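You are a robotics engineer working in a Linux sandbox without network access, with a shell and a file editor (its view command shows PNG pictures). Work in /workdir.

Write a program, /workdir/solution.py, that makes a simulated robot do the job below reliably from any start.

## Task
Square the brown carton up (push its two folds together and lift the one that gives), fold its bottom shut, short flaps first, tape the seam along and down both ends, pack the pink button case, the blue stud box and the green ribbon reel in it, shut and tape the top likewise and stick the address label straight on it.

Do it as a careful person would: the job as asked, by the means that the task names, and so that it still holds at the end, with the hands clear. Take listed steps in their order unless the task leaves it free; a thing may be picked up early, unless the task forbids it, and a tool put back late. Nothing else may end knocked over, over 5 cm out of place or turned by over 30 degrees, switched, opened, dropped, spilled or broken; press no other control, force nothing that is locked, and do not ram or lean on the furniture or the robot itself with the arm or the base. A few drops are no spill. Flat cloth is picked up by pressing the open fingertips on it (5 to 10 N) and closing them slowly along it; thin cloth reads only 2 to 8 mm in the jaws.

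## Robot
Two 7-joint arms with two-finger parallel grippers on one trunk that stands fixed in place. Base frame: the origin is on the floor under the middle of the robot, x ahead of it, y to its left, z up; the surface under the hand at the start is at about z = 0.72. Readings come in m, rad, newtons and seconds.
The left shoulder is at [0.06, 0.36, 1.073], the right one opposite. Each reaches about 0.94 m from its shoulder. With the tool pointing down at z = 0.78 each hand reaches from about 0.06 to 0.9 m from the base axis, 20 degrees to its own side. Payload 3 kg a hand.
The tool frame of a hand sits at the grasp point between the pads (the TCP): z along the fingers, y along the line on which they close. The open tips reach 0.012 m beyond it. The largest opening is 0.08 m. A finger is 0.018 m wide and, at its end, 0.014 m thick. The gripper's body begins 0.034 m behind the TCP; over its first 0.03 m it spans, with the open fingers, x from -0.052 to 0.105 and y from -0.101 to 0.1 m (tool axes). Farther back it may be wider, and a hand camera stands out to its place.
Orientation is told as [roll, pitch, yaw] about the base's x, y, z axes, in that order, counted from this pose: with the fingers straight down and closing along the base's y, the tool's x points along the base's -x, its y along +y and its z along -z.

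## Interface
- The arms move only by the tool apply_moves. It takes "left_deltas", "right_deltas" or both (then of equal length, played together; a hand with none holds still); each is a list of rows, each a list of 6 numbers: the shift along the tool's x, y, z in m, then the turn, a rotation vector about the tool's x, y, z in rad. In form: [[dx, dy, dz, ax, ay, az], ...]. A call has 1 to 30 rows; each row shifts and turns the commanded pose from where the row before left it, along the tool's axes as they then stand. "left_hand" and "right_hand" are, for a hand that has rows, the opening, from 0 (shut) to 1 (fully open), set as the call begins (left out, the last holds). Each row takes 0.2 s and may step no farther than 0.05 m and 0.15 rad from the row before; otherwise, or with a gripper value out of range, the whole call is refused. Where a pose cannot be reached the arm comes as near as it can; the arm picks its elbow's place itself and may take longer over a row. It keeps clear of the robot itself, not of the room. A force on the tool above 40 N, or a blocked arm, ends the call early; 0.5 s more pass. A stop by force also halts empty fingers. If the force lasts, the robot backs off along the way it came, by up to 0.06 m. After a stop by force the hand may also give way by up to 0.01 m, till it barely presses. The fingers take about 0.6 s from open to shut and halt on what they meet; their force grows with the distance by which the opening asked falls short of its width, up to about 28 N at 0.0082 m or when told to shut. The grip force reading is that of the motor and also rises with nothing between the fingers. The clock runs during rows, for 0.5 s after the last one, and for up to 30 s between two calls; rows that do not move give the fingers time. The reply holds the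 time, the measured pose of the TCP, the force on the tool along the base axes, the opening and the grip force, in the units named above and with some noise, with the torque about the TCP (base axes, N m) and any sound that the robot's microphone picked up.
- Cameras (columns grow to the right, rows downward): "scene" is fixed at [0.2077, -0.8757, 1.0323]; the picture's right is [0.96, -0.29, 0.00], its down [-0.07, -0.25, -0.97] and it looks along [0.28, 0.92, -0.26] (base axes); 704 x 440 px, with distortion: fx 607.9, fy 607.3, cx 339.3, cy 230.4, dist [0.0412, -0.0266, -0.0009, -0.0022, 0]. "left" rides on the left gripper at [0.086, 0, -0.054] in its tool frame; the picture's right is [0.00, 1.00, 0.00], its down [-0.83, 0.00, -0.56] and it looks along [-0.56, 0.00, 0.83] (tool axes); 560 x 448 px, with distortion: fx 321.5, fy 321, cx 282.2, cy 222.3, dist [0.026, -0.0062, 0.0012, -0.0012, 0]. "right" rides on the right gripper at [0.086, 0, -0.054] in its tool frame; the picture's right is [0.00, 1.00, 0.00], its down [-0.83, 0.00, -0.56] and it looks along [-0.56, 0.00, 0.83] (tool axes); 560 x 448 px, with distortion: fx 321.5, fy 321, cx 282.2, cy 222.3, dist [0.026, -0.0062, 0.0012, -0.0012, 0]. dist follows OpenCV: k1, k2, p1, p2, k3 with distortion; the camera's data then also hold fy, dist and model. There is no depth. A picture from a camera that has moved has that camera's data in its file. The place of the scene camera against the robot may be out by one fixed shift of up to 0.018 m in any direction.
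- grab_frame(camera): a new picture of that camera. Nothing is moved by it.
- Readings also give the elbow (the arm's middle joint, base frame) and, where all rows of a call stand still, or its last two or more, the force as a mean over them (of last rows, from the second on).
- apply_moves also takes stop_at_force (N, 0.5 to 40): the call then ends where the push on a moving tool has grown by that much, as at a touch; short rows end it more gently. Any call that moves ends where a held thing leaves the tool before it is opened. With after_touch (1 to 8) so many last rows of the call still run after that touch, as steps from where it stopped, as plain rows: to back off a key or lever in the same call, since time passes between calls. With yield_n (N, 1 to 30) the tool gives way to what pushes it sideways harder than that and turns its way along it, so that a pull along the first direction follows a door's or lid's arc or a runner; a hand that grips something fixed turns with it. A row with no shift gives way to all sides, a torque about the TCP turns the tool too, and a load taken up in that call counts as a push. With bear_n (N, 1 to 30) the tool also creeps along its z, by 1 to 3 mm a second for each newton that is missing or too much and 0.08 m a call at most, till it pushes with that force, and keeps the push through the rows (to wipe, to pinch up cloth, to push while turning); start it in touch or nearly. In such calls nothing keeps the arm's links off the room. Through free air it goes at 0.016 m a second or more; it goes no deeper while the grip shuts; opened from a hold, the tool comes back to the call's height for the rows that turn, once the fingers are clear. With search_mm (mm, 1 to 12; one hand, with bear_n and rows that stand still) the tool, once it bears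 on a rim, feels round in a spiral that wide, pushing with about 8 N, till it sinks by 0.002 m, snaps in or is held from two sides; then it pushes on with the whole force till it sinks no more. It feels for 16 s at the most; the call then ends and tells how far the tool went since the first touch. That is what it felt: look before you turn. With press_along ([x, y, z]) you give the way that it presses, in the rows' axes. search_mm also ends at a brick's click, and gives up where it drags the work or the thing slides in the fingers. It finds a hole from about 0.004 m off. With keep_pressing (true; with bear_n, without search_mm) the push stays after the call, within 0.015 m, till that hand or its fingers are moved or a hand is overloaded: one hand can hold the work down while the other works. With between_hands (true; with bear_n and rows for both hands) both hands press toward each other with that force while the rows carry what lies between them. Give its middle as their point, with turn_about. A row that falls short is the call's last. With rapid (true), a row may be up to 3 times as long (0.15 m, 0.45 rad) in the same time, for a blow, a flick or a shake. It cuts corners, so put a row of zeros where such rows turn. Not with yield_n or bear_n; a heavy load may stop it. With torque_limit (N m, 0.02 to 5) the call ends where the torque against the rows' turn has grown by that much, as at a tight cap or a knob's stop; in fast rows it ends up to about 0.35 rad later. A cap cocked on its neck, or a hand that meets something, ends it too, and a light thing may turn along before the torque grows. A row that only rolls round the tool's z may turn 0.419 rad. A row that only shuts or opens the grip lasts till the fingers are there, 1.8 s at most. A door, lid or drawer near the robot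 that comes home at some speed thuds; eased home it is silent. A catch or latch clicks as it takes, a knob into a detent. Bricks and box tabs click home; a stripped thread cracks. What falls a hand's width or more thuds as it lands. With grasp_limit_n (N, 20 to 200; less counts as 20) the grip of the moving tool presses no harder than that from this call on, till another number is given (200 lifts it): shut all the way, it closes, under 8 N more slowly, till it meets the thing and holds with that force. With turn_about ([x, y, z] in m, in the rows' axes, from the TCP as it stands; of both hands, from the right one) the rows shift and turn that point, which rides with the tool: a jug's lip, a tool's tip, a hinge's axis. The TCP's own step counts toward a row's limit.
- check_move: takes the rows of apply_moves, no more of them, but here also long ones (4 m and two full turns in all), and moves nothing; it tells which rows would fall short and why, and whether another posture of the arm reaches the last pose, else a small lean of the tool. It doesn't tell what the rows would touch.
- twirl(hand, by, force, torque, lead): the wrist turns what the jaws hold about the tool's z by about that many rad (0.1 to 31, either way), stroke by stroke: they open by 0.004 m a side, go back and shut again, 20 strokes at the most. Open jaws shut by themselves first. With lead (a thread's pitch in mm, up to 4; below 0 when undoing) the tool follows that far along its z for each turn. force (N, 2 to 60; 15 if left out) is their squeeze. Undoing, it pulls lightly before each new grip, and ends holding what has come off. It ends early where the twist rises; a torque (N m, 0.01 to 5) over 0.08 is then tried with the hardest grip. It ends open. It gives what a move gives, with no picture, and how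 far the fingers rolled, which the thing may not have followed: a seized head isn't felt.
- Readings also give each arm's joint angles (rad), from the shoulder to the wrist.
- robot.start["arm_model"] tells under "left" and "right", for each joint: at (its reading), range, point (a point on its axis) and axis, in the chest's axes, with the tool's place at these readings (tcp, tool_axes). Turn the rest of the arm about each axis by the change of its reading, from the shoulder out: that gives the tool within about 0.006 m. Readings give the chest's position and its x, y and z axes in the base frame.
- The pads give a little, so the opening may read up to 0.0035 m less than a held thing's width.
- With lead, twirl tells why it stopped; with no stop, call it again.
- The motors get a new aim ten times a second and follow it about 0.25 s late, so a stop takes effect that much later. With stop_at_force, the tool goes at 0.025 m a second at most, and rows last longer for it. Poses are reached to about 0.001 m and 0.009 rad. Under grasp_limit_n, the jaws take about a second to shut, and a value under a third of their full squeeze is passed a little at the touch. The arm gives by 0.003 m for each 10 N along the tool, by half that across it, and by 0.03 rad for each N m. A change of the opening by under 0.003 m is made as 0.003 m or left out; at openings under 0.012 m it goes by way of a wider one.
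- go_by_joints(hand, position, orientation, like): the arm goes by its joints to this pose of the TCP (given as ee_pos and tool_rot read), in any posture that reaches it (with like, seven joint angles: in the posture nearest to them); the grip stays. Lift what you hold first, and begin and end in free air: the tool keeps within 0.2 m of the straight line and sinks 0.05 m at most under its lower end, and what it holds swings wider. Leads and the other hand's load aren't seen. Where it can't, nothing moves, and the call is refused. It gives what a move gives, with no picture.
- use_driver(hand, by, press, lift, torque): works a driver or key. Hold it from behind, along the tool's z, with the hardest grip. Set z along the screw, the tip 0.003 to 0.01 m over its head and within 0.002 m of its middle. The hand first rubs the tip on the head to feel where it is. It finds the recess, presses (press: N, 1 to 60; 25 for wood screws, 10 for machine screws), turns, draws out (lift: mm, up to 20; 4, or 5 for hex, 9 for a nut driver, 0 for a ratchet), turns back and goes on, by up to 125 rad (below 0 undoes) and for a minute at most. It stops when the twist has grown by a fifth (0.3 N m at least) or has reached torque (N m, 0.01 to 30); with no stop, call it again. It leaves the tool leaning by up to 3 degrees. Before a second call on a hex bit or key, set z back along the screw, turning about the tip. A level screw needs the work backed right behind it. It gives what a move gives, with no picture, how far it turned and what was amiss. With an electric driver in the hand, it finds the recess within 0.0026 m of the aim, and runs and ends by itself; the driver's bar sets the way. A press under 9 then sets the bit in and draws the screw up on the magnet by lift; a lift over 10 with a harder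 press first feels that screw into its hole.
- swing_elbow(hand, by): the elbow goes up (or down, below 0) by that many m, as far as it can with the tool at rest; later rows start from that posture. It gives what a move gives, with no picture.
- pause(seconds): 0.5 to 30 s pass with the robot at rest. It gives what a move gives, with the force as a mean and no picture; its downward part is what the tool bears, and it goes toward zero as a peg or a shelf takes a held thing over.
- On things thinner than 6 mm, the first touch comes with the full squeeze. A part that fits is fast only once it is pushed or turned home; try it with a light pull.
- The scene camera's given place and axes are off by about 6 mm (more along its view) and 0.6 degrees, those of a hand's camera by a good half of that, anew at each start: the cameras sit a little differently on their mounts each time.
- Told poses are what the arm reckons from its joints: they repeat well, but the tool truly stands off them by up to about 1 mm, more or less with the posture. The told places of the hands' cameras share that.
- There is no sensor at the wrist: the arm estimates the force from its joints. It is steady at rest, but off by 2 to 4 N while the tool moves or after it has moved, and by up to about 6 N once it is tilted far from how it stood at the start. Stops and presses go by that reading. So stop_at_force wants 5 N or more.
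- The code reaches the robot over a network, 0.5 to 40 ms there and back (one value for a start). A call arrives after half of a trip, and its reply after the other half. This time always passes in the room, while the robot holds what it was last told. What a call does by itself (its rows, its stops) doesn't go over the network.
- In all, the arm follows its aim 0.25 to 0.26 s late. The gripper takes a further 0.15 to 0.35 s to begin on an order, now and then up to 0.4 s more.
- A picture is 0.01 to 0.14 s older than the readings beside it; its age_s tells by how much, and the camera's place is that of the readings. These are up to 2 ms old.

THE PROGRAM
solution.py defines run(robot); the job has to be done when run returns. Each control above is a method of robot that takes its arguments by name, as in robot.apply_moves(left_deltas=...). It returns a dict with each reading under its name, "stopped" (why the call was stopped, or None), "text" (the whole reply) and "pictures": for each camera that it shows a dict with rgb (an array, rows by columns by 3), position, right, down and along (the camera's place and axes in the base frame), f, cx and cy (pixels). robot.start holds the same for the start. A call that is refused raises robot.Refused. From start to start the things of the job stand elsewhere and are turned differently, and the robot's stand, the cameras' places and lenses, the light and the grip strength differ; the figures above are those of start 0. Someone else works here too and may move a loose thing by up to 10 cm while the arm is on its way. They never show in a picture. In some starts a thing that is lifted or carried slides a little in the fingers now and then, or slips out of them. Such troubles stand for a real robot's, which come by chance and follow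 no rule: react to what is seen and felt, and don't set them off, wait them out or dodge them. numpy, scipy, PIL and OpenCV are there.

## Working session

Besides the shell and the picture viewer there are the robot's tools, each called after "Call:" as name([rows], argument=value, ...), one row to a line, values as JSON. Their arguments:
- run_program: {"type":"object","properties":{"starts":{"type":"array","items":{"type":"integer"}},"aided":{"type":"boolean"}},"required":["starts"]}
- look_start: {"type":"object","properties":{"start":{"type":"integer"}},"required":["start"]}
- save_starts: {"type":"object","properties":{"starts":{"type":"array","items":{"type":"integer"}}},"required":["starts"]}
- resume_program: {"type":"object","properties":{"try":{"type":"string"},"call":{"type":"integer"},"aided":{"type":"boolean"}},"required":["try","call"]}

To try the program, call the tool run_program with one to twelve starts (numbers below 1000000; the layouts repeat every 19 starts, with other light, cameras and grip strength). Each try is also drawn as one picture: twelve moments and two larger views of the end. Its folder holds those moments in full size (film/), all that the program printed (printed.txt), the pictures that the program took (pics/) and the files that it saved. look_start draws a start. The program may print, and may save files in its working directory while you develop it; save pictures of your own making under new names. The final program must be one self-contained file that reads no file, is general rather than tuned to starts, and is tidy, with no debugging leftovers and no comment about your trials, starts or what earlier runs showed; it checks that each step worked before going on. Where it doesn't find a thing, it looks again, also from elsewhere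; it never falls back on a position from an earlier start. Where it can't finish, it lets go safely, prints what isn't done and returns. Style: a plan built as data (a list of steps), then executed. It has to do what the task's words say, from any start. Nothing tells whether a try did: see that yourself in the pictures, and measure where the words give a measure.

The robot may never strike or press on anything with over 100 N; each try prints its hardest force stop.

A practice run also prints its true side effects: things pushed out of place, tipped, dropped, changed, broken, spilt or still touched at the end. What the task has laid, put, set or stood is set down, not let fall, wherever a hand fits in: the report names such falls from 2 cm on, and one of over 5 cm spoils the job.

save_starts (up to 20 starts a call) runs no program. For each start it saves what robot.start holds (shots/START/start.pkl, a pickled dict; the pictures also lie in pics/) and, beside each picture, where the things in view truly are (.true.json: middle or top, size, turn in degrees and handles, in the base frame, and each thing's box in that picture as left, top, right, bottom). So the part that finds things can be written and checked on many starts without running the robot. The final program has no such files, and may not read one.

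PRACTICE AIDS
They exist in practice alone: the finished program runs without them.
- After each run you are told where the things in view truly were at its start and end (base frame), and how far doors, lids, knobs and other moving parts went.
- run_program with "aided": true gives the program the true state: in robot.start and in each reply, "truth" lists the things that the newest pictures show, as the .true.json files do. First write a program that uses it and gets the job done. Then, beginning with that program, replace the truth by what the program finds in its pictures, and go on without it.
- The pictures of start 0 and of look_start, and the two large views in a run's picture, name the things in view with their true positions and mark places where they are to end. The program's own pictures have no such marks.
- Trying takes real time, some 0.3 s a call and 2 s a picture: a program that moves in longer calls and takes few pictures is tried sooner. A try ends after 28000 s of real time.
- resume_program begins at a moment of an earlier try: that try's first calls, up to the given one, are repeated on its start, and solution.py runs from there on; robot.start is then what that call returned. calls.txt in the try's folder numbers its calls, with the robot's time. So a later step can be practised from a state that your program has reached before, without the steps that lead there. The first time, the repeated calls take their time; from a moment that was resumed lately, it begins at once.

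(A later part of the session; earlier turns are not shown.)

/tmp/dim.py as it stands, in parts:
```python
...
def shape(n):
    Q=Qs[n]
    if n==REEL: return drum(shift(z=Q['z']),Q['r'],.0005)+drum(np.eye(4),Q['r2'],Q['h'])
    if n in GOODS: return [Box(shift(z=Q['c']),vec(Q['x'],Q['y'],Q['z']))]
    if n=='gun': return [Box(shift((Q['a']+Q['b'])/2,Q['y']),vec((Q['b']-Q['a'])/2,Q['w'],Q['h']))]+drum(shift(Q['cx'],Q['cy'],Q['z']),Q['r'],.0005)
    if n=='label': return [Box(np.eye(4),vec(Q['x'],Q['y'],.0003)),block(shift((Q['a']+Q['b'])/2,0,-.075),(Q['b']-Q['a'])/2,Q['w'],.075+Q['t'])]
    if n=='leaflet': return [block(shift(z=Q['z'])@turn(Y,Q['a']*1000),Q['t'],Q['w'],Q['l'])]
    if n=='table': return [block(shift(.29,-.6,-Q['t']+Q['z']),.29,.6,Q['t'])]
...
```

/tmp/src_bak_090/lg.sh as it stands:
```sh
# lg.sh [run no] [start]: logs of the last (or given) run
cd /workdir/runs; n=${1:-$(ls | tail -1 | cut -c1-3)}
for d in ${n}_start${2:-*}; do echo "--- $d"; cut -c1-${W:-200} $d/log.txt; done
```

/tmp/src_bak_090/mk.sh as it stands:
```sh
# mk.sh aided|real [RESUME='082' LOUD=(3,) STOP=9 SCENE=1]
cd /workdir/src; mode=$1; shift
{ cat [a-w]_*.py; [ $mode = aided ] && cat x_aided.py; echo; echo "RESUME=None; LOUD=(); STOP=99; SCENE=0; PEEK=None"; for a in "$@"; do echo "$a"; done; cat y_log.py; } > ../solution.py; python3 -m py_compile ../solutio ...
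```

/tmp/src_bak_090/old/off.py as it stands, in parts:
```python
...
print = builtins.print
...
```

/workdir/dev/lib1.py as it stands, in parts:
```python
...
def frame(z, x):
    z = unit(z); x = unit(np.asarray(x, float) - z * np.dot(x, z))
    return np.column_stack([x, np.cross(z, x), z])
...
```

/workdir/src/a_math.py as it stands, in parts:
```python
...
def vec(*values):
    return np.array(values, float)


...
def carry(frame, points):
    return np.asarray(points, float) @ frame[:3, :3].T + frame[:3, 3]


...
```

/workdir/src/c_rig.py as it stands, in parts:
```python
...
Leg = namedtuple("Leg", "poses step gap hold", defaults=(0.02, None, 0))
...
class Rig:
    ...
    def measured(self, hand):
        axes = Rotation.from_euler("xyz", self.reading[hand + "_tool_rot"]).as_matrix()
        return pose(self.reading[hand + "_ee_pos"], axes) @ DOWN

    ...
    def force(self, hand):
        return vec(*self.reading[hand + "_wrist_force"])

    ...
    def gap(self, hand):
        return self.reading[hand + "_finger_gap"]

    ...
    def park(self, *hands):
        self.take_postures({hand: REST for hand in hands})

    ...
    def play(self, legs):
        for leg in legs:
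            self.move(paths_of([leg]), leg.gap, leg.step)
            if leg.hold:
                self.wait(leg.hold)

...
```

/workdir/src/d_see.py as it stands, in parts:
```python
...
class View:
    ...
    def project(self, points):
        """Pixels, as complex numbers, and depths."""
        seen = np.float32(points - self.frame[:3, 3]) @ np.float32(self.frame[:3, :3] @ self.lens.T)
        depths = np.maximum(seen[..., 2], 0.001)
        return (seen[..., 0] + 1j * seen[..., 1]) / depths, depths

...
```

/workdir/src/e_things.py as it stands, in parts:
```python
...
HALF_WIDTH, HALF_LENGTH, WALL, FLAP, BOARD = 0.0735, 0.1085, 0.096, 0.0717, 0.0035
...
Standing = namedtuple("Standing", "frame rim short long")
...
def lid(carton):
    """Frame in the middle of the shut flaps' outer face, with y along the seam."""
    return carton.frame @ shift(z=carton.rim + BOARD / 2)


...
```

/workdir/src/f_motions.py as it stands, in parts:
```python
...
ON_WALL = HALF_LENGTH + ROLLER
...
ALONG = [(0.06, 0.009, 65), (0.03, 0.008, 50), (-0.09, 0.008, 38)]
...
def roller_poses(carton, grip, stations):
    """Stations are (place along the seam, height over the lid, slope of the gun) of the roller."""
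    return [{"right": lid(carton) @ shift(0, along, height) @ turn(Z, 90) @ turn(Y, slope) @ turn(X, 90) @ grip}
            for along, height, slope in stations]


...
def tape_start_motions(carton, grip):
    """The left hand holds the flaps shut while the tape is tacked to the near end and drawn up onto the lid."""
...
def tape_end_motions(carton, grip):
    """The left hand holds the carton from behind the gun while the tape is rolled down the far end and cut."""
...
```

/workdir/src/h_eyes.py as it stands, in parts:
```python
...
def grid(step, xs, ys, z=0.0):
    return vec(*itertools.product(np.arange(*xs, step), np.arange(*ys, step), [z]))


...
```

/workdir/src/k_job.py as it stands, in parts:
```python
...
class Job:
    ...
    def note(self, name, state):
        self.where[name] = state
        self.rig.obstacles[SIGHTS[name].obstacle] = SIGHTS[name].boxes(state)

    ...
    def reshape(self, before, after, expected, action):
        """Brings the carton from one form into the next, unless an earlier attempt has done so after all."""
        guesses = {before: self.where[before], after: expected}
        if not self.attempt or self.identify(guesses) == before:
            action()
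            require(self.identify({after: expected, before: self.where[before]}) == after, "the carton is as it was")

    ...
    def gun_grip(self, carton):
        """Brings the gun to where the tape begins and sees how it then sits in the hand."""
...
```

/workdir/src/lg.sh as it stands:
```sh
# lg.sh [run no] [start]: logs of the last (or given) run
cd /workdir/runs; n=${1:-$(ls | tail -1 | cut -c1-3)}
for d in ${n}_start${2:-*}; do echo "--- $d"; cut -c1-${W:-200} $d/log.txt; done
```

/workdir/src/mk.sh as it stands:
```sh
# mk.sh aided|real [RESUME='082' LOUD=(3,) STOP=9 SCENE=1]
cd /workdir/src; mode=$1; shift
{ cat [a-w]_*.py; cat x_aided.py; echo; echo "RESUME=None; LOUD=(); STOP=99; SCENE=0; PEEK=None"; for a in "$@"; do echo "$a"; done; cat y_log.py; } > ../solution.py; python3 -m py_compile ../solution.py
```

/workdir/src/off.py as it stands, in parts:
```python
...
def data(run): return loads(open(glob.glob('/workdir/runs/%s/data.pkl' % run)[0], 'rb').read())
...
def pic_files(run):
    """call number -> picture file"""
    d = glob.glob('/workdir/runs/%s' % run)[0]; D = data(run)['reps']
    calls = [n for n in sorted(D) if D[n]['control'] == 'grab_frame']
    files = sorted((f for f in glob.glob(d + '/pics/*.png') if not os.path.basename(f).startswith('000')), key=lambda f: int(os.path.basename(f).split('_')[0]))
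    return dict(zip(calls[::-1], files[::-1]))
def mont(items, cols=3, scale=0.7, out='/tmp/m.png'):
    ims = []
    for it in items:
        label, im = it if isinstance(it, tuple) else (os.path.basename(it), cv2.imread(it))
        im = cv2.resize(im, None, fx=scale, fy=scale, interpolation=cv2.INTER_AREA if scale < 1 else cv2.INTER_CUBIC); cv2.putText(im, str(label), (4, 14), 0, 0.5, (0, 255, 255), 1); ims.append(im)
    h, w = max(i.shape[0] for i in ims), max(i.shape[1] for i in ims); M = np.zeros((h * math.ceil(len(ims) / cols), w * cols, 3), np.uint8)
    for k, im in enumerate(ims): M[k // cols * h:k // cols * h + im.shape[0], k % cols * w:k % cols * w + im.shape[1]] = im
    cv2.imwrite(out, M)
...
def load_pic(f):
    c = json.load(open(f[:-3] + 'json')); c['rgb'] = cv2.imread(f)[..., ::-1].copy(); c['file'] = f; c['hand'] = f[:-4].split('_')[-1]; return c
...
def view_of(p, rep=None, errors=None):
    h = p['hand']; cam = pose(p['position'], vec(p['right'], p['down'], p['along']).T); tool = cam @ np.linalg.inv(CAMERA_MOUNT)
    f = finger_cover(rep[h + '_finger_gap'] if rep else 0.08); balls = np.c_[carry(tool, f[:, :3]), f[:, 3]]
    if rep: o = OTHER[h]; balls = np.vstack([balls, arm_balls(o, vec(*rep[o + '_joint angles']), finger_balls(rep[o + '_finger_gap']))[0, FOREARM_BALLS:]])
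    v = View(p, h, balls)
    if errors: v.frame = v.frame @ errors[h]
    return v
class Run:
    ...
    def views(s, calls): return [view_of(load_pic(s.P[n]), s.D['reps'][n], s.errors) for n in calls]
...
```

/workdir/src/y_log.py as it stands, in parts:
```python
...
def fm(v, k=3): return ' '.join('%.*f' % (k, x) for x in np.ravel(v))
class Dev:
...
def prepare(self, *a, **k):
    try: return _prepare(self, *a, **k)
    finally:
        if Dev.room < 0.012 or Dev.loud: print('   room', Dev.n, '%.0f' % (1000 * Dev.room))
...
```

```bash
cd /workdir; W=170 bash src/lg.sh
```

```text
--- 098_start41
resumed 181 8
== 8 @181 t=362 (0s) tape the bottom
   room 188 70
   [189] l p=0.512 0.141 1.231 e=0.2 -0.1 0.2 F=1.5 0.9 -0.5 g=0.08
   [189] r p=0.456 -0.053 1.105 e=-0.8 -0.2 0.2 F=3.3 -0.2 -2.8 g=0.022
   find 190 held s0.52/0.10 off -1 -3 -0.6   
   room 197 35
   [198] l p=0.397 -0.280 0.983 e=-0.1 -0.3 0.1 F=-0.2 1.4 0.3 g=0.08
   [198] r p=0.458 -0.053 1.103 e=0.1 0.4 -0.3 F=3.0 -0.4 -2.6 g=0.022
   [199] l p=0.396 -0.280 0.916 e=-0.7 -0.4 2.7 F=0.0 2.7 7.2 g=0.0798
   [200] l p=0.397 -0.281 0.903 e=0.3 -0.9 5.4 F=0.4 2.9 9.5 g=0.0795
   [201] r p=0.455 -0.065 1.022 e=0.4 0.5 -0.1 F=3.5 -0.8 -2.7 g=0.022
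   [202] r p=0.455 -0.065 1.022 e=0.5 0.6 -0.1 F=3.6 -0.7 -2.6 g=0.022
   [203] r p=0.452 -0.076 1.022 e=0.6 1.5 0.2 F=3.7 3.6 -3.4 g=0.0222
   [204] r p=0.454 -0.065 1.022 e=-0.1 0.4 0.0 F=3.8 -1.9 -1.6 g=0.022
   heard 205 ['snap']
   [205] r p=0.447 -0.091 1.076 e=0.4 1.2 2.4 F=3.4 -0.1 7.4 g=0.022
   [206] r p=0.434 -0.140 1.082 e=0.4 -0.1 2.5 F=3.2 0.9 6.3 g=0.022
   [207] l p=0.376 -0.249 0.983 e=-0.4 1.1 -0.0 F=0.7 2.2 -2.7 g=0.08
   [217] r p=0.350 -0.437 1.033 e=0.6 -0.4 -0.3 F=1.2 0.1 3.4 g=0.0222
   room 219 60
   [220] l p=0.422 -0.177 0.984 e=-0.1 -0.2 0.3 F=0.5 2.1 0.4 g=0.08
   [220] r p=0.350 -0.437 1.033 e=0.7 -0.4 -0.3 F=1.4 0.8 2.5 g=0.0222
   [221] l p=0.422 -0.177 0.914 e=-0.4 -0.2 0.3 F=0.8 0.8 -0.5 g=0.08
   [222] l p=0.422 -0.177 0.903 e=0.4 0.5 4.7 F=-1.2 2.1 9.5 g=0.08
   [223] r p=0.339 -0.475 0.976 e=0.2 -0.2 -0.7 F=2.0 0.2 -1.6 g=0.022
   [224] r p=0.339 -0.475 0.975 e=0.0 -0.3 -1.2 F=1.7 0.6 -2.1 g=0.022
   [225] r p=0.341 -0.467 0.975 e=0.0 -0.8 -1.2 F=0.9 -3.9 -3.0 g=0.0225
   [226] r p=0.339 -0.475 0.975 e=0.0 -0.7 -1.2 F=3.3 0.8 -2.8 g=0.0225
   [227] r p=0.339 -0.475 0.975 e=0.0 -0.7 -1.2 F=3.3 0.9 -2.9 g=0.0225
   [228] r p=0.342 -0.464 0.976 e=0.2 -1.2 -0.7 F=1.2 -3.7 -2.6 g=0.023
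   [229] r p=0.339 -0.475 0.976 e=0.3 -0.4 -1.0 F=2.1 0.3 -2.0 g=0.023
   [230] r p=0.333 -0.495 0.952 e=-0.3 -0.4 -0.8 F=2.4 0.3 -2.1 g=0.023
   [231] r p=0.336 -0.485 0.952 e=0.3 -1.1 -0.6 F=0.8 -3.4 -1.7 g=0.0232
   [232] r p=0.339 -0.474 0.976 e=0.4 0.0 -0.5 F=2.2 -0.1 -2.6 g=0.0232
   [233] r p=0.330 -0.509 0.924 e=0.8 0.9 -0.8 F=1.9 0.6 -2.3 g=0.0232
   [234] r p=0.332 -0.502 0.924 e=0.2 -1.6 -1.3 F=0.6 -5.0 -2.8 g=0.0235
   [235] r p=0.339 -0.475 0.976 e=0.1 -0.5 -0.8 F=2.6 0.0 -2.8 g=0.0235
   TAB 235 4 [] 21.1
   [236] r p=0.348 -0.445 0.998 e=0.5 -0.7 -0.9 F=3.4 -0.7 -3.3 g=0.0235
   [237] r p=0.350 -0.434 1.004 e=0.0 -0.2 -0.8 F=2.3 -1.0 -3.2 g=0.0235
   [238] r p=0.353 -0.424 1.011 e=-0.0 -1.1 -0.5 F=1.7 -0.7 -3.2 g=0.0232
   [239] r p=0.357 -0.412 1.016 e=0.1 -0.9 -0.5 F=1.9 -0.9 -2.8 g=0.0232
   [240] r p=0.353 -0.424 1.076 e=0.2 -0.4 -0.1 F=2.5 -0.4 -2.9 g=0.0232
   [241] l p=0.423 -0.127 1.003 e=0.7 0.2 -0.4 F=0.7 -0.9 0.5 g=0.08
   heard 242 ['snap']
   [242] r p=0.383 -0.322 1.160 e=0.5 -1.1 -0.6 F=2.8 -0.4 -2.5 g=0.0225
== 9 @242 t=495 (275s) put the tape gun back
   find 256 tape s0.46/0.30 off 2 -3 -0.5   
== 10 @256 t=519 (314s) check the bottom tape
   find 261 carton s0.25/0.71 off -2 -0 0.3 86 86 90 89 89  
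   tape 266 1.00 0.00 0.00
Could not check the bottom tape: the tape doesn't run along the seam and down both ends
== 27 @266 t=533 (334s) take the hands away
== end @266 t=533 (334s) cpu 10 {'go_by_joints': 131, 'apply_moves': 184, 'grab_frame': 8, 'pause': 2}
```

```bash
cd /workdir; cat > /tmp/v.py <<'E'
exec(open('/workdir/src/off.py').read())
ims=[]
for run,base in (('095_start19','094_start19'),('096_start19','094_start19'),('098_start41','094_start41'),('094_start39','094_start39'),('092_start25','092_start25')):
    D=data(run); P=pic_files(run); B=Run(base)
    log=open('/workdir/runs/%s/log.txt'%run).read(); import re
    n=int(re.findall(r'   tape (\d+)',log)[0]); cl=[l for l in D['looks'] if l[1]=='carton' and l[2][-1]<n][-1]
    c=Standing(cl[5].frame,cl[3].rim,90,90)
    V=[view_of(load_pic(P[k]),D['reps'][k],B.errors) for k in (n-1,n)]
    for v,end in zip(V,(1,-1)):
        g=grid(0.0005,(-0.08,0.01),(-0.05,0.05)).reshape(180,200,3)[::-1]
        pts=np.stack([g[...,1],np.full((180,200),end*HALF_LENGTH),g[...,0]],-1)
        px=v.project(carry(lid(c),pts))[0]
        im=cv2.remap(np.uint8(v.rgb[...,::-1]),np.float32(px.real),np.float32(px.imag),cv2.INTER_LINEAR)
        im=np.uint8(np.clip(im*1.5,0,255))
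        for k in range(20,180,20): cv2.line(im,(0,k),(12,k),(255,255,0),1)
        ims.append((run[:3]+(' near' if end>0 else ' far'),im))
mont(ims[::2]+ims[1::2],cols=5,scale=1.2)
E
python3 /tmp/v.py
```

```text
(no output)
```

View /tmp/m.png

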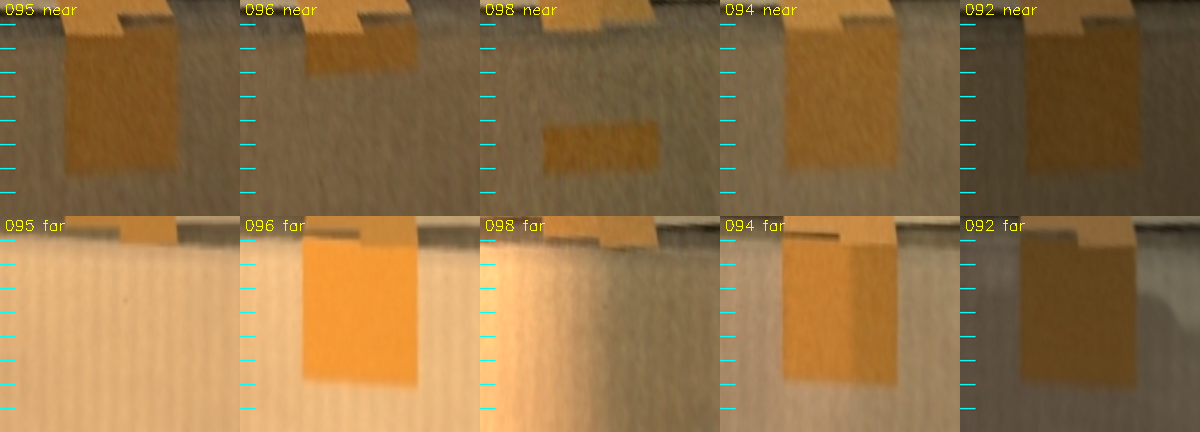

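```bash
cd /workdir; cat > /tmp/v.py <<'E'
exec(open('/workdir/src/off.py').read())
ims=[]
for base in ('094_start19','094_start39'):
    B=Run(base); D=B.D
    for l in [l for l in D['looks'] if l[1]=='tape gun' and l[0]=='find'][:1]:
        v=B.views(l[2])[0]; f=l[5].frame
        for z in (0.024,):
            g=grid(0.00025,(-0.04,0.11),(-0.12,0.04)); g=g.reshape(600,640,3)[::-1]
            pts=np.stack([g[...,1],g[...,0],np.full(g.shape[:2],z)],-1)
            px=v.project(carry(f,pts))[0]
            im=cv2.remap(np.uint8(v.rgb[...,::-1]),np.float32(px.real),np.float32(px.imag),cv2.INTER_CUBIC)
            im=np.uint8(np.clip(im*1.4,0,255)); cv2.circle(im,(480,440),48,(255,255,0),1)
            ims.append((base,im)); print(np.linalg.inv(f)@v.frame[:,3])
mont(ims,cols=2,scale=1)
E
python3 /tmp/v.py
```

```text
[-0.1867  0.0557  0.3241  1.    ]
[-0.19    0.0498  0.3305  1.    ]
```

View /tmp/m.png

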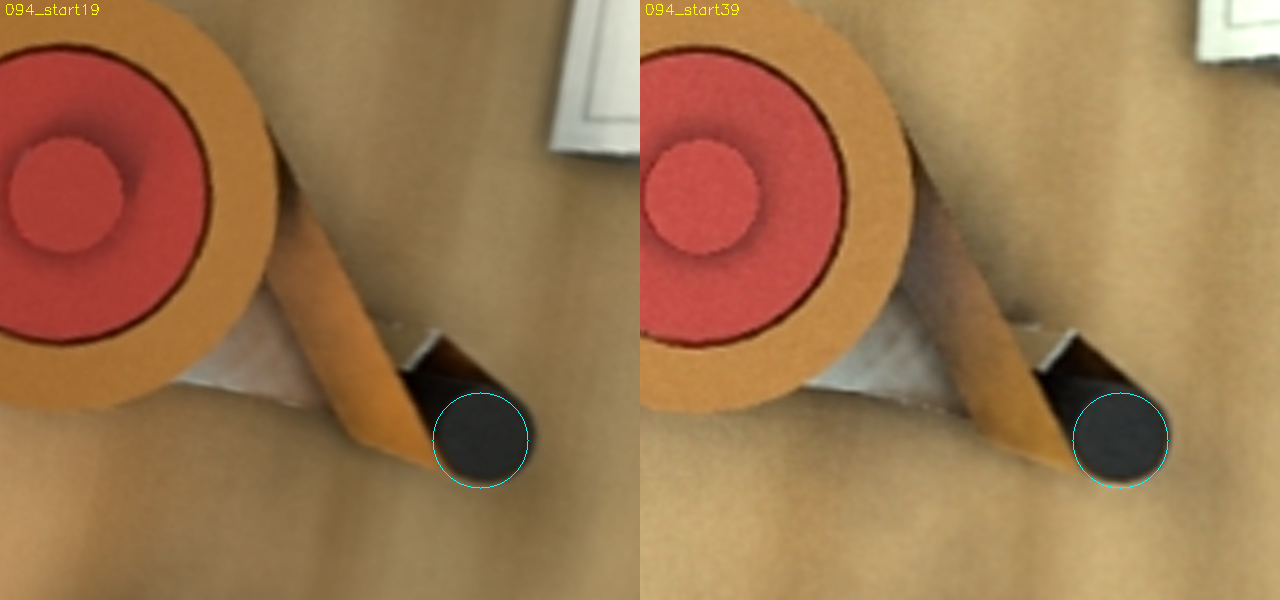

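```bash
cd /workdir; cat > /tmp/e.py <<'E'
def experiment(job):
    rig = job.rig
    carton = job.where["carton"]._replace(short=90, long=90)
    grip = job.gun_grip(carton)
    def tell(tag):
        ro = np.linalg.inv(lid(carton)) @ rig.measured('right') @ np.linalg.inv(grip); s = list(rig.sounds)
        print(tag, Dev.n, 'roller', fm(ro[:3, 3] * 1000, 1), 'F', fm(rig.force('right') @ carton.frame[:3, :3], 1), 'T', fm(vec(*rig.reading['right_wrist_torque']) @ carton.frame[:3, :3], 2), 'gap', rig.gap('right'), len(s), s[-1:]); rig.sounds.clear()
        return s
    def go(*st, step=0.004):
        rig.play([Leg(roller_poses(carton, grip, list(st)), step)]); return tell(fm(vec(*st[-1]) * (1000, 1000, 1), 1))
    legs = rig.prepare(tape_start_motions(carton, grip)).legs
    rig.play(legs[:4]); tell('free')
    for h, s in ((-0.047, 106), (-0.03, 101), (-0.012, 96)):
        go((ON_WALL + 0.003, h, s), step=0.008)
        for d in (6, 8, 10, 13):
            if go((ON_WALL - d / 1000, h, s), step=0.006): break
            go((ON_WALL + 0.002, h, s), step=0.008)
        go((ON_WALL + 0.002, h, s), step=0.008)
    go((ON_WALL + 0.002, 0.008, 96), (ON_WALL - 0.005, 0.016, 96), (0.1, 0.016, 95), step=0.006)
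    go((0.1, 0.009, 95)); go((0.08, 0.009, 85))
    rig.play(legs[-1:])
    job.note("carton", carton)
    rig.park("left")
    go(*ALONG)
    legs = rig.prepare(tape_end_motions(carton, grip), keep=("right",)).legs
    rig.play(legs[:3]); tell('held')
    go((-0.1, 0.008, 30), (-HALF_LENGTH, 0.009, 22)); go((-0.116, 0.008, 18), (-ON_WALL - 0.001, 0.002, 15), (-ON_WALL - 0.003, -0.012, 15))
    for h, s in ((-0.012, 15), (-0.03, 22), (-0.047, 28)):
        go((-ON_WALL - 0.003, h, s), step=0.008)
        for d in (2, 3.5, 5, 7):
            if go((d / 1000 - ON_WALL, h, s), step=0.006): break
            go((-ON_WALL - 0.002, h, s), step=0.008)
        go((-ON_WALL - 0.002, h, s), step=0.008)
    for s in (37, 46, 50, 54, 58):
        if 'snap' in go((0.004 - ON_WALL, -0.047, s)): break
    rig.play(legs[-3:]); tell('left')
E
bash src/mk.sh real "RESUME='094_start41'" "$(cat /tmp/e.py)"
```

```text
(no output)
```

Call:
resume_program(try="094_start41", call=181)

```text
start 41: the program ran to its end; ended at 500 s after 86 calls; force stops 0; side effects: tape gun is still touched; picture: runs/099_start41/film.png
truly, at the start (base frame, m): brown carton middle [0.4, -0.169, 0.722], turned -107.0 degrees; pink button case middle [0.341, 0.03, 0.735], turned -7.0 degrees; brown carton inside top [0.36, -0.157, 0.793], turned -107.0 degrees; blue stud box middle [0.443, 0.041, 0.736], turned -101.0 degrees; green ribbon reel middle [0.598, -0.111, 0.734], turned -60.0 degrees; address label middle [0.62, 0.042, 0.795], turned -71.0 degrees; leaflet middle [0.743, -0.26, 0.853], turned -90.0 degrees; brown carton back top flap middle [0.439, -0.328, 0.731], turned to 0.0 degrees (shut 90.0, open 0.0); brown carton right top flap middle [0.425, -0.36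, 0.724], turned to -0.0 degrees (shut 90.0, open 0.0); brown carton front top flap middle [0.48, -0.194, 0.722], turned to 0.0 degrees (shut 90.0, open 0.0); label feeder middle [0.644, 0.05, 0.757], turned -71.0 degrees; red tape gun middle [0.456, -0.52, 0.749], turned 8.0 degrees; brown carton left top flap middle [0.487, -0.159, 0.728], turned to 0.0 degrees (shut 90.0, open 0.0); brown carton back wall middle [0.359, -0.303, 0.731], turned to 178.0 degrees (shut 90.0, open 0.0); brown carton right wall middle [0.348, -0.337, 0.724], turned to 2.0 degrees (shut 90.0, open 0.0); brown carton left wall middle [0.41, -0.136, 0.728], turned to 2.0 degrees (shut 90.0, open 0.0)
truly, at the end (base frame, m): brown carton middle [0.333, -0.212, 0.839], turned -106.0 degrees; pink button case middle [0.341, 0.03, 0.735], turned -7.0 degrees; red tape gun middle [0.394, -0.287, 1.13], turned 71.0 degrees; brown carton left bottom flap middle [0.421, -0.165, 0.88], turned to 94.9 degrees (shut 90.0, open 0.0); brown carton front bottom flap middle [0.368, -0.222, 0.887], turned to 90.6 degrees (shut 90.0, open 0.0); brown carton left wall middle [0.431, -0.131, 0.839], turned to 88.7 degrees (shut 90.0, open 0.0); brown carton back bottom flap middle [0.436, -0.245, 0.887], turned to 90.5 degrees (shut 90.0, open 0.0); brown carton back wall middle [0.471, -0.255, 0.839], turned to 91.3 degrees (shut 90.0, open 0.0); brown carton right bottom flap middle [0.383, -0.303, 0.879], turned to 97.6 degrees (shut 90.0, open 0.0); brown carton right wall middle [0.373, -0.336, 0.839], turned to 88.7 degrees (shut 90.0, open 0.0); brown carton front top flap middle [0.334, -0.213, 0.755], turned to 1.4 degrees (shut 90.0, open 0.0); brown carton right top flap middle [0.372, -0.336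, 0.759], turned to -0.0 degrees (shut 90.0, open 0.0); leaflet middle [0.743, -0.26, 0.853], turned -90.0 degrees
truly, parts that move: brown carton back top flap turns from 90 (shut) to 0 (open) degrees: 0 at the start, 0 to 0 on the way, 0 at the end; brown carton right top flap turns from 90 (shut) to 0 (open) degrees: -0 at the start, -0 to -0 on the way, -0 at the end; brown carton front top flap turns from 90 (shut) to 0 (open) degrees: 0 at the start, 0 to 1.4 on the way, 1.4 at the end; brown carton left top flap turns from 90 (shut) to 0 (open) degrees: 0 at the start, 0 to 0 on the way, 0 at the end; brown carton back wall turns from 90 (shut) to 0 (open) degrees: 178 at the start, 91 to 178 on the way, 91.3 at the end; brown carton right wall turns from 90 (shut) to 0 (open) degrees: 2 at the start, 2 to 88.7 on the way, 88.7 at the end; brown carton left wall turns from 90 (shut) to 0 (open) degrees: 2 at the start, 2 to 89 on the way, 88.7 at the end; door lever turns from 0 (shut) to 40 (open) degrees: -0 at the start, -0 to -0 on the way, -0 at the end
```

```bash
cd /workdir; W=170 bash src/lg.sh
```

```text
--- 099_start41
resumed 181 8
   find 190 held s0.53/0.09 off -1 -0 -0.1   
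free 201 roller 0.5 123.5 -42.0 F 3.1 2.3 -2.9 T -0.18 -0.08 0.37 gap 0.022 0 []
123.5 -47.0 106.0 202 roller -0.4 123.8 -47.1 F 3.7 -0.2 -3.0 T 0.08 -0.34 0.02 gap 0.022 0 []
114.5 -47.0 106.0 203 roller -0.1 118.6 -48.0 F 3.8 4.6 -3.7 T 0.47 -0.05 0.07 gap 0.022 1 ['rip']
122.5 -47.0 106.0 204 roller 0.7 121.8 -47.4 F 3.4 -0.3 -3.2 T 0.01 -0.25 0.06 gap 0.022 0 []
123.5 -30.0 101.0 205 roller -0.2 123.0 -28.7 F 4.2 0.2 -3.3 T 0.00 -0.16 0.11 gap 0.022 0 []
114.5 -30.0 101.0 206 roller -0.1 118.2 -30.5 F 3.3 3.5 -3.3 T 0.58 -0.16 0.09 gap 0.022 0 []
122.5 -30.0 101.0 207 roller -0.2 121.3 -29.9 F 3.4 -0.1 -3.7 T -0.06 -0.22 0.09 gap 0.022 0 []
112.5 -30.0 101.0 208 roller 0.0 116.8 -30.6 F 2.7 5.0 -2.7 T 0.59 -0.22 0.31 gap 0.0222 1 ['rip']
122.5 -30.0 101.0 209 roller -0.2 121.8 -29.3 F 3.7 -0.4 -2.4 T 0.11 -0.40 0.08 gap 0.022 0 []
123.5 -12.0 96.0 210 roller -0.2 122.7 -11.8 F 3.2 1.0 -4.5 T -0.06 -0.03 0.15 gap 0.022 0 []
114.5 -12.0 96.0 211 roller 0.1 118.6 -11.8 F 3.3 4.2 -3.5 T 0.57 -0.02 0.14 gap 0.022 0 []
122.5 -12.0 96.0 212 roller -0.3 121.5 -11.2 F 3.5 0.3 -3.2 T -0.01 -0.33 0.14 gap 0.022 0 []
112.5 -12.0 96.0 213 roller -0.2 117.2 -12.0 F 3.0 5.1 -3.2 T 0.59 -0.14 0.20 gap 0.022 0 []
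122.5 -12.0 96.0 214 roller 0.1 122.1 -11.8 F 3.1 -0.8 -3.3 T -0.09 -0.33 -0.02 gap 0.022 0 []
110.5 -12.0 96.0 215 roller 0.1 115.7 -12.3 F 2.4 4.9 -2.7 T 0.51 -0.21 0.18 gap 0.0222 1 ['rip']
122.5 -12.0 96.0 216 roller 0.0 122.0 -11.4 F 2.4 0.2 -2.7 T -0.03 -0.32 0.16 gap 0.022 0 []
100.0 16.0 95.0 217 roller 0.5 99.2 16.7 F 3.7 0.8 -2.3 T 0.02 -0.17 0.27 gap 0.022 0 []
100.0 9.0 95.0 218 roller -0.3 98.6 13.1 F 3.0 2.0 6.8 T -0.27 -0.32 0.27 gap 0.022 1 ['rip']
80.0 9.0 85.0 219 roller -0.0 80.3 12.9 F 3.7 1.9 8.8 T -0.13 -0.07 0.21 gap 0.022 1 ['rip']
-90.0 8.0 38.0 230 roller -0.7 -89.4 9.8 F 2.3 2.1 2.7 T 0.27 -0.16 0.48 gap 0.0222 9 ['rip']
held 235 roller 0.3 -89.1 9.9 F 3.6 0.8 3.5 T 0.55 -0.27 0.19 gap 0.0222 0 []
-108.5 9.0 22.0 236 roller 0.7 -108.8 8.7 F 1.8 2.0 1.1 T 0.14 -0.40 0.29 gap 0.0222 1 ['rip']
-123.5 -12.0 15.0 237 roller -0.4 -125.0 -14.4 F 2.6 0.7 -1.5 T -0.53 -0.38 0.35 gap 0.022 1 ['rip']
-123.5 -12.0 15.0 238 roller -0.0 -125.0 -14.2 F 2.7 0.9 -1.6 T -0.53 -0.36 0.33 gap 0.022 0 []
-118.5 -12.0 15.0 239 roller 0.4 -122.5 -16.2 F 2.0 -3.9 -2.1 T -0.79 -0.46 0.13 gap 0.022 0 []
-122.5 -12.0 15.0 240 roller 0.4 -123.8 -13.8 F 2.0 1.9 -2.4 T -0.40 -0.46 0.28 gap 0.022 0 []
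-117.0 -12.0 15.0 241 roller -0.1 -121.3 -16.3 F 1.3 -5.1 -2.0 T -0.64 -0.47 0.06 gap 0.0222 1 ['rip']
-122.5 -12.0 15.0 242 roller 0.2 -123.9 -14.4 F 2.0 1.2 -3.5 T -0.34 -0.26 0.27 gap 0.0222 0 []
-123.5 -30.0 22.0 243 roller 0.9 -125.3 -31.5 F 2.0 1.1 -2.4 T -0.31 -0.51 0.17 gap 0.0222 0 []
-118.5 -30.0 22.0 244 roller -0.0 -121.4 -31.1 F 1.9 -2.5 -2.0 T -0.66 -0.56 0.24 gap 0.0222 0 []
-122.5 -30.0 22.0 245 roller 0.6 -122.3 -29.2 F 2.5 2.2 -2.7 T -0.43 -0.39 0.31 gap 0.0222 0 []
-117.0 -30.0 22.0 246 roller 0.2 -119.9 -31.6 F 2.7 -2.1 -2.6 T -0.73 -0.38 0.33 gap 0.0225 0 []
-122.5 -30.0 22.0 247 roller 0.1 -122.9 -29.7 F 1.7 2.0 -2.7 T -0.27 -0.35 0.19 gap 0.0225 0 []
-115.5 -30.0 22.0 248 roller 0.4 -118.7 -32.1 F 1.9 -3.9 -2.1 T -0.71 -0.47 0.16 gap 0.0227 0 []
-122.5 -30.0 22.0 249 roller 0.3 -122.4 -29.5 F 2.9 0.9 -2.1 T -0.46 -0.36 0.25 gap 0.0227 0 []
-113.5 -30.0 22.0 250 roller 0.2 -116.3 -31.8 F 2.0 -3.4 -1.9 T -0.78 -0.53 0.20 gap 0.0232 1 ['rip']
-122.5 -30.0 22.0 251 roller 0.4 -122.6 -28.7 F 2.2 1.1 -3.2 T -0.36 -0.27 0.25 gap 0.0232 0 []
-123.5 -47.0 28.0 252 roller 0.0 -123.0 -45.8 F 1.8 -0.3 -3.7 T -0.37 -0.30 0.14 gap 0.0232 0 []
-118.5 -47.0 28.0 253 roller 0.2 -118.4 -45.5 F 2.4 0.9 -2.9 T -0.40 -0.38 0.20 gap 0.0232 0 []
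-122.5 -47.0 28.0 254 roller 0.1 -123.2 -47.3 F 2.7 1.8 -2.4 T -0.45 -0.36 0.34 gap 0.0232 0 []
-117.0 -47.0 28.0 255 roller 0.6 -117.7 -46.6 F 2.2 0.5 -2.1 T -0.39 -0.50 0.15 gap 0.0232 0 []
-122.5 -47.0 28.0 256 roller -0.3 -123.0 -46.6 F 2.6 1.0 -2.1 T -0.33 -0.33 0.24 gap 0.0232 0 []
-115.5 -47.0 28.0 257 roller 0.3 -116.5 -46.5 F 3.2 0.3 -2.7 T -0.36 -0.46 0.13 gap 0.0232 0 []
-122.5 -47.0 28.0 258 roller 0.4 -122.9 -47.0 F 2.8 1.0 -2.9 T -0.39 -0.24 0.20 gap 0.022 0 []
-113.5 -47.0 28.0 259 roller -0.3 -116.9 -49.2 F 2.6 -3.4 -2.2 T -0.83 -0.44 0.14 gap 0.023 0 []
-122.5 -47.0 28.0 260 roller -0.3 -122.8 -46.8 F 2.0 0.9 -2.5 T -0.35 -0.33 0.14 gap 0.023 0 []
-122.5 -47.0 28.0 261 roller -0.2 -122.8 -46.9 F 2.2 0.9 -2.6 T -0.34 -0.31 0.12 gap 0.023 0 []
-116.5 -47.0 37.0 262 roller -0.2 -118.2 -47.5 F 1.8 -1.2 -3.2 T -0.43 -0.39 0.05 gap 0.023 0 []
-116.5 -47.0 46.0 263 roller 0.4 -117.3 -47.0 F 2.6 -1.5 -2.9 T -0.31 -0.39 0.02 gap 0.023 0 []
   heard 264 ['snap']
-116.5 -47.0 50.0 264 roller 0.2 -118.2 -46.7 F 2.3 -2.0 -3.8 T -0.45 -0.29 0.07 gap 0.023 1 ['snap']
left 267 roller 0.9 -30.2 100.5 F 1.9 -0.7 -3.6 T -0.24 -0.26 -0.01 gap 0.0227 0 []
== end @267 t=500 (276s) cpu 5 {'go_by_joints': 83, 'apply_moves': 186, 'grab_frame': 2}
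```

```bash
cd /workdir; cat src/g_layout.py; cat /tmp/t.py; sed -n 95,169p src/b_arm.py
```

```text
# ---------------------------------------------------------------- choice of the places to work at

Places = namedtuple("Places", "flat work flip")
Trial = namedtuple("Trial", "carton motions gun", defaults=(False,))
SPARE = 0.018
SPREAD = -55


def surface_points(boxes, spacing=0.02):
    """Points on the boxes' upright faces, as balls without size."""
    points = []
    for frame, half in boxes:
        grid = np.array(list(itertools.product(*(np.linspace(-1, 1, math.ceil(2 * size / spacing) + 1) for size in half))))
        points.append(carry(frame, grid[np.abs(grid[:, :2]).max(1) == 1] * half))
    return np.pad(np.vstack(points), ((0, 0), (0, 1)))


def sweep_boxes(boxes_at, start, end, count=5):
    return [box for part in np.linspace(0, 1, count) for box in boxes_at(blend(start, end, part))]


class Planner:
    """Tries motions out on a copy of the rig, in which the arms rest and the goods are left out."""

    def __init__(self, rig):
        self.rig = copy.copy(rig)
        self.room = {name: boxes for name, boxes in rig.obstacles.items() if name not in GOODS and name != "carton"}
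        self.table = self.room["table"][0]

    def attempt(self, trial, goods=None):
        rig = self.rig
        rig.obstacles = {name: boxes for name, boxes in self.room.items() if name != "gun" or not trial.gun}
        rig.obstacles.update(goods or {}, carton=trial.carton)
        rig.load = {"left": NOTHING, "right": held(GUN_BALLS, GUN_GRIP) if trial.gun else NOTHING}
        rig.reading = {hand + "_joint angles": REST for hand in HANDS}
        rig.reading.update(left_finger_gap=FULL_GAP, right_finger_gap=HANDLE_WIDTH if trial.gun else FULL_GAP)
        room, _, motion = rig.choose(trial.motions, enough=SPARE)
        return room, motion

    def margin(self, boxes, overhang=0.0):
        """How far the boxes stay from the table's edges and from the things that are not to be moved."""
        points = surface_points(boxes)
        inside = (self.table.half[:2] - np.abs(carry(np.linalg.inv(self.table.frame), points[:, :3])[:, :2])).min()
        return min(inside + overhang, box_gap(points, [box for name in self.room if name != "table" for box in self.room[name]]))

    def best_place(self, candidates, margin_at, trials_at):
        """The first candidate with room to spare for all its trials, else the roomiest; and what sweeps over the table there."""
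        best = (0.0, None, None)
        for frame in candidates:
            room, swept = min(margin_at(frame), SPARE), []
            for trial in trials_at(frame):
                if room <= best[0] + 0.001:
                    break
                clearance, motion = self.attempt(trial)
                room = min(room, clearance)
                if motion:
                    swept += [surface_points(trial.carton)] + [balls.reshape(-1, 4) for balls in self.rig.hand_balls(motion)]
            if room > best[0] + 0.001:
                best = (room, frame, np.vstack(swept))
            if best[0] >= SPARE - 0.003:
                break
        if best[1] is None:
            raise Trouble("there is no room on the table to work in")
        return best[1:]

    @staticmethod
    def around(x, y, yaw, steps):
        """Places on the table near a preferred one, the nearest first."""
        offsets = sorted(itertools.product(range(-2, 3), repeat=3), key=lambda each: sum(abs(k) ** 1.5 for k in each))
        return [place(x + a * steps[0], y + b * steps[1], TABLE, yaw + c * steps[2]) for a, b, c in offsets]

    def work_place(self, front, middle):
        """Where the flaps are folded and taped and the goods are packed: turned a little, for the sake of the gun hand."""
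        def trials(frame):
            tube = turned(frame, np.eye(4))
            yield Trial(tube_boxes(tube), stand_motions(tube, frame))
            for rim, long in ((UPRIGHT, SPREAD), (BOTTOM_UP, 0)):
                shut, opened = Standing(frame, rim, 90, 90), Standing(frame, rim, 0, long)
                yield Trial(standing_boxes(shut), tape_start_motions(shut, GUN_GRIP), True)
                yield Trial(standing_boxes(opened), tuck_motions(opened))
                yield Trial(standing_boxes(opened._replace(short=90)), close_motions(opened))
                yield Trial(standing_boxes(shut), tape_end_motions(shut, GUN_GRIP), True)
            opened = Standing(frame, UPRIGHT, 0, 0)
            yield Trial(standing_boxes(opened), spread_motions(opened))

        x = max(front + 0.115, 0.4)
        return self.best_place(self.around(x, middle, -16 - 160 * (x - 0.4), (0.012, 0.025, 5)),
                               lambda frame: self.margin(standing_boxes(Standing(frame, UPRIGHT, 0, 0)), 0.01), trials)

    def flip_place(self, work):
        def trials(frame):
            taped = Standing(turned(work, frame), BOTTOM_UP, 90, 90)
            yield Trial(standing_boxes(taped), lay_motions(taped.frame, frame))
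            yield Trial(tube_boxes(frame, BOTTOM_UP / 2), raise_motions(frame, work))
            yield Trial(standing_boxes(taped._replace(frame=work)), push_motions(taped._replace(frame=work), taped.frame))

        return self.best_place(self.around(work[0, 3] + 0.04, work[1, 3], 0, (0.02, 0.02, 4)),
                               lambda frame: self.margin(tube_boxes(frame, 0.1)), trials)

    def flat_place(self, flat, work, front, middle):
        """Where the carton is squared: where it lies if there is room, else it is dragged."""
        def trials(frame):
            yield Trial(flat_boxes(frame), square_motions(frame))
            yield Trial(tube_boxes(frame @ SQUARED), stand_motions(frame @ SQUARED, work))
            if frame is not flat:
                yield Trial(sweep_boxes(flat_boxes, flat, frame), drag_motions(flat, frame))

        def margin(frame):
            return SPARE if frame is flat else self.margin(sweep_boxes(flat_boxes, blend(flat, frame, 0.3), frame), 0.06) + 0.008

        return self.best_place([flat] + self.around(max(front + 0.115, 0.375), middle + 0.085, 3, (0.02, 0.022, 7)), margin, trials)

    def places(self, flat, gun, label):
        """The three places, and the balls of all that will sweep over the table at the goods' height."""
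        front = self.table.frame[0, 3] - self.table.half[0]
        middle = (gun[1, 3] + label[1, 3]) / 2 + 0.02
        work, swept_work = self.work_place(front, middle)
        flip, swept_flip = self.flip_place(work)
        squaring, swept_flat = self.flat_place(flat, work, front, middle)
        fetching = [balls.reshape(-1, 4) for motion in (*gun_motions(gun, 0), *peel_motions(label))
                    for balls in self.rig.hand_balls(motion)]
        swept = np.vstack([swept_work, swept_flip, swept_flat, surface_points(sweep_boxes(tube_boxes, squaring @ SQUARED, work)), *fetching])
        return Places(squaring, work, flip), swept[swept[:, 2] - swept[:, 3] < TABLE + 0.05]

    def access(self, name, frame, work, others):
        """The room for taking one of the goods from there once the open carton stands at the work place."""
        return self.attempt(Trial(standing_boxes(Standing(work, UPRIGHT, 0, SPREAD)), pick_motions(name, frame)), others)[0]

    def free_spots(self, name, frame, swept, crowd):
        """Places for one of the goods that are clear of the swept balls and the crowd of boxes, the nearest first."""
        grid = frame[:3, 3] + vec(*itertools.product(np.arange(-0.3, 0.3, 0.015), np.arange(-0.75, 0.75, 0.015), [0]))
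        probes = np.pad(grid, ((0, 0), (0, 1)), constant_values=GOODS[name][1])[:, None]
        fixed = [box for key in self.room if key != "table" for box in self.room[key]]
        free = (box_gap(probes, fixed + crowd) > 0.012) & (box_gap(probes - (0, 0, 0.03, GOODS[name][1]), [self.table]) < -0.01)
        grid = grid[free][ball_gap(probes[free], swept) > 0.012]
        grid = grid[np.argsort(np.linalg.norm(grid - frame[:3, 3], axis=1))]
        while len(grid):
            spots = (place(*grid[0], yaw_of(frame) + angle) for angle in (0, 30, -30, 60, -60, 90)[:1 if name == REEL else None])
            spots = [spot for spot in spots if self.margin(boxes := goods_boxes(name, spot)) > 0.014
                     and box_gap(surface_points(boxes), crowd) > 0.02 and box_gap(swept, boxes) > 0.018]
            yield from spots
            grid = grid[np.linalg.norm(grid - grid[0], axis=1) > (0.025 if spots else 0)]
exec(open('/workdir/src/off.py').read())
for st in (range(int(sys.argv[1]),19,2) if len(sys.argv)<3 else map(int,sys.argv[2:])):
    job=layout_job(st); rig=job.rig; L=np.array(rig.L[:2]); t=time.time(); P=Planner(rig); rooms=[]; pf='/tmp/off/places_%d.pkl'%st
    def bp(c,m,tr,f=P.best_place):
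        fr,sw=f(c,m,tr); rooms.append(min(m(fr),*(P.attempt(x)[0] for x in tr(fr)))); return fr,sw
    P.best_place=bp
    if os.environ.get('PLAN') or not os.path.exists(pf):
        try: pl,swept=P.places(*(job.where[name] for name in ("flat carton", "tape gun", "label")))
        except Trouble as e: print(st,e,rooms); continue
        pickle.dump((tuple(pl),swept),open(pf,'wb'))
    pl,swept=pickle.load(open(pf,'rb')); pl=Places(*pl)
    t1=time.time()-t; out=[]; job.places,job.swept=pl,swept
    def act(name,motions):
        r,_,m=rig.choose(motions(job.where[name])); e=list(m.legs[-1].poses[-1].values())[0]
        out.append('%s %s->%s %s %d'%(name[:4],fm(job.where[name][:2,3]-L,2),fm(e[:2,3]-L,2),m.note or 'slide',1000*r)); return m
    job.act=act; job.locate=job.note
    job.make_room()
    out.append('gap '+fm([1000*box_gap(swept,rig.obstacles[n]) for n in GOODS],0))
    job.note('carton',Standing(pl.work,UPRIGHT,0,-59))
    for n in GOODS: job.loosen(n); out.append('%d'%(1000*job.grip_room(n,job.where[n]))); del rig.obstacles[n]
    print(st,'%.0fs %.0fs'%(t1,time.time()-t),'|',' | '.join('%s %d'%(fm(f[:2,3]-L,2),round(yaw_of(f))) for f in pl) if rooms else '',fm(vec(*rooms)*1000,0),'; '.join(out),flush=True)


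def own_gap(balls):
    """How far the wrist, the hand and its load stay from their own arm."""
    gap = ball_gap(balls[..., ARM_BALLS:, :], balls[..., :UPPER_ARM_BALLS, :])
    gap = np.minimum(gap, ball_gap(balls[..., FOREARM_BALLS:ARM_BALLS, :], balls[..., :BASE_BALLS, :]))
    load = balls[..., ARM_BALLS + len(HAND_BALLS):, :]
    return np.minimum(gap, ball_gap(load, balls[..., :FOREARM_BALLS + 2, :])) if load.shape[-2] else gap


def joint_margin(joints):
    return np.minimum(joints - JOINT_LOW, JOINT_HIGH - joints).min(-1)


def postures(hand, target, margin=0.2, count=120):
    """All joint angles that reach a pose, sampled along the last joint."""
    signs, zero = joint_signs(hand)
    last = np.linspace(JOINT_LOW[6] + margin, JOINT_HIGH[6] - margin, count) * signs[6] + zero[6]
    offset, rotation = link_step(6, last)
    axes6 = target[:3, :3] @ hand_mount(hand).T @ rotation.transpose(0, 2, 1)
    back = shoulder(hand) - (target[:3, 3] - FLANGE_TO_TCP * target[:3, 2] - axes6 @ offset)
    upper, fore, knee = LINKS[2][1], LINKS[4][1], LINKS[3][0]
    a, b = math.hypot(upper, knee), math.hypot(fore, knee)
    found = []
    with np.errstate(invalid="ignore"):
        elbow = np.arccos((a * a + b * b - (back ** 2).sum(1)) / (2 * a * b))
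        elbow += math.atan2(upper, knee) + math.atan2(fore, knee) - 2 * math.pi
        across = np.sign(knee - knee * np.cos(elbow) - upper * np.sin(elbow))
        along = knee * np.sin(elbow) - upper * np.cos(elbow) - fore
        back6 = np.einsum("nji,nj->ni", axes6, back)
        rise = np.arcsin(along / np.hypot(back6[:, 0], back6[:, 1]))
        for bend in (rise, math.pi - rise):
            bend = (bend - np.arctan2(back6[:, 1], back6[:, 0]) + 1) % (2 * math.pi) - 1
            axes5 = axes6 @ link_step(5, bend)[1].transpose(0, 2, 1)
            back5 = np.einsum("nji,nj->ni", axes5, back)
            twist = np.arctan2(-back5[:, 1] * across, back5[:, 0] * across)
            axes3 = axes5 @ link_step(4, twist)[1].transpose(0, 2, 1) @ link_step(3, elbow)[1].transpose(0, 2, 1)
            for s in (1, -1):
                found.append(np.stack([np.arctan2(s * axes3[:, 1, 2], s * axes3[:, 0, 2]), s * np.arccos(axes3[:, 2, 2]),
                                       np.arctan2(s * axes3[:, 2, 1], -s * axes3[:, 2, 0]), elbow, twist, bend, last], 1))
    joints = (np.vstack(found) - zero) * signs
    return joints[joint_margin(joints) > margin]


def joint_step(hand, joints, target):
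    """A damped least-motion step toward a pose that spares joints at their limits; gives the joints and the former error."""
    frames = link_frames(hand, joints)
    tcp, axes = frames[-1]
    spins = np.stack([frame[1][:, :, 2] for frame in frames[:7]], 1) * joint_signs(hand)[0][:, None]
    levers = tcp[:, None] - np.stack([frame[0] for frame in frames[:7]], 1)
    columns = np.concatenate([np.cross(spins, levers), spins], -1)
    error = np.c_[target[:3, 3] - tcp, np.cross(axes.transpose(0, 2, 1), target[:3, :3].T).sum(1) / 2]
    for _ in range(2):
        change = (columns @ np.linalg.solve(columns.transpose(0, 2, 1) @ columns + 2e-5 * np.eye(6), error[..., None]))[..., 0]
        change /= np.maximum(1, np.abs(change).max(1, keepdims=True) / 0.3)
        beyond = (joints + change < JOINT_LOW + 0.03) | (joints + change > JOINT_HIGH - 0.03)
        if not beyond.any():
            break
        columns[beyond] = 0
    return joints + change, np.linalg.norm(error * (1, 1, 1, 0.2, 0.2, 0.2), axis=1)


def follow(hand, joints, path):
    """Joint angles along a path of small steps, as the arm finds them, from each first posture that gets through."""
    ways = np.array(np.atleast_2d(joints), float)[:, None]
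    for target in path:
        joints, error = joint_step(hand, ways[:, -1], target)
        for _ in range(4):
            far = error > 0.004
            if far.any():
                joints[far], error[far] = joint_step(hand, joints[far], target)
        ways = np.concatenate([ways, joints[:, None]], 1)[(error <= 0.004) & (joint_margin(joints) > 0)]
        if not len(ways):
            break
    return ways
```

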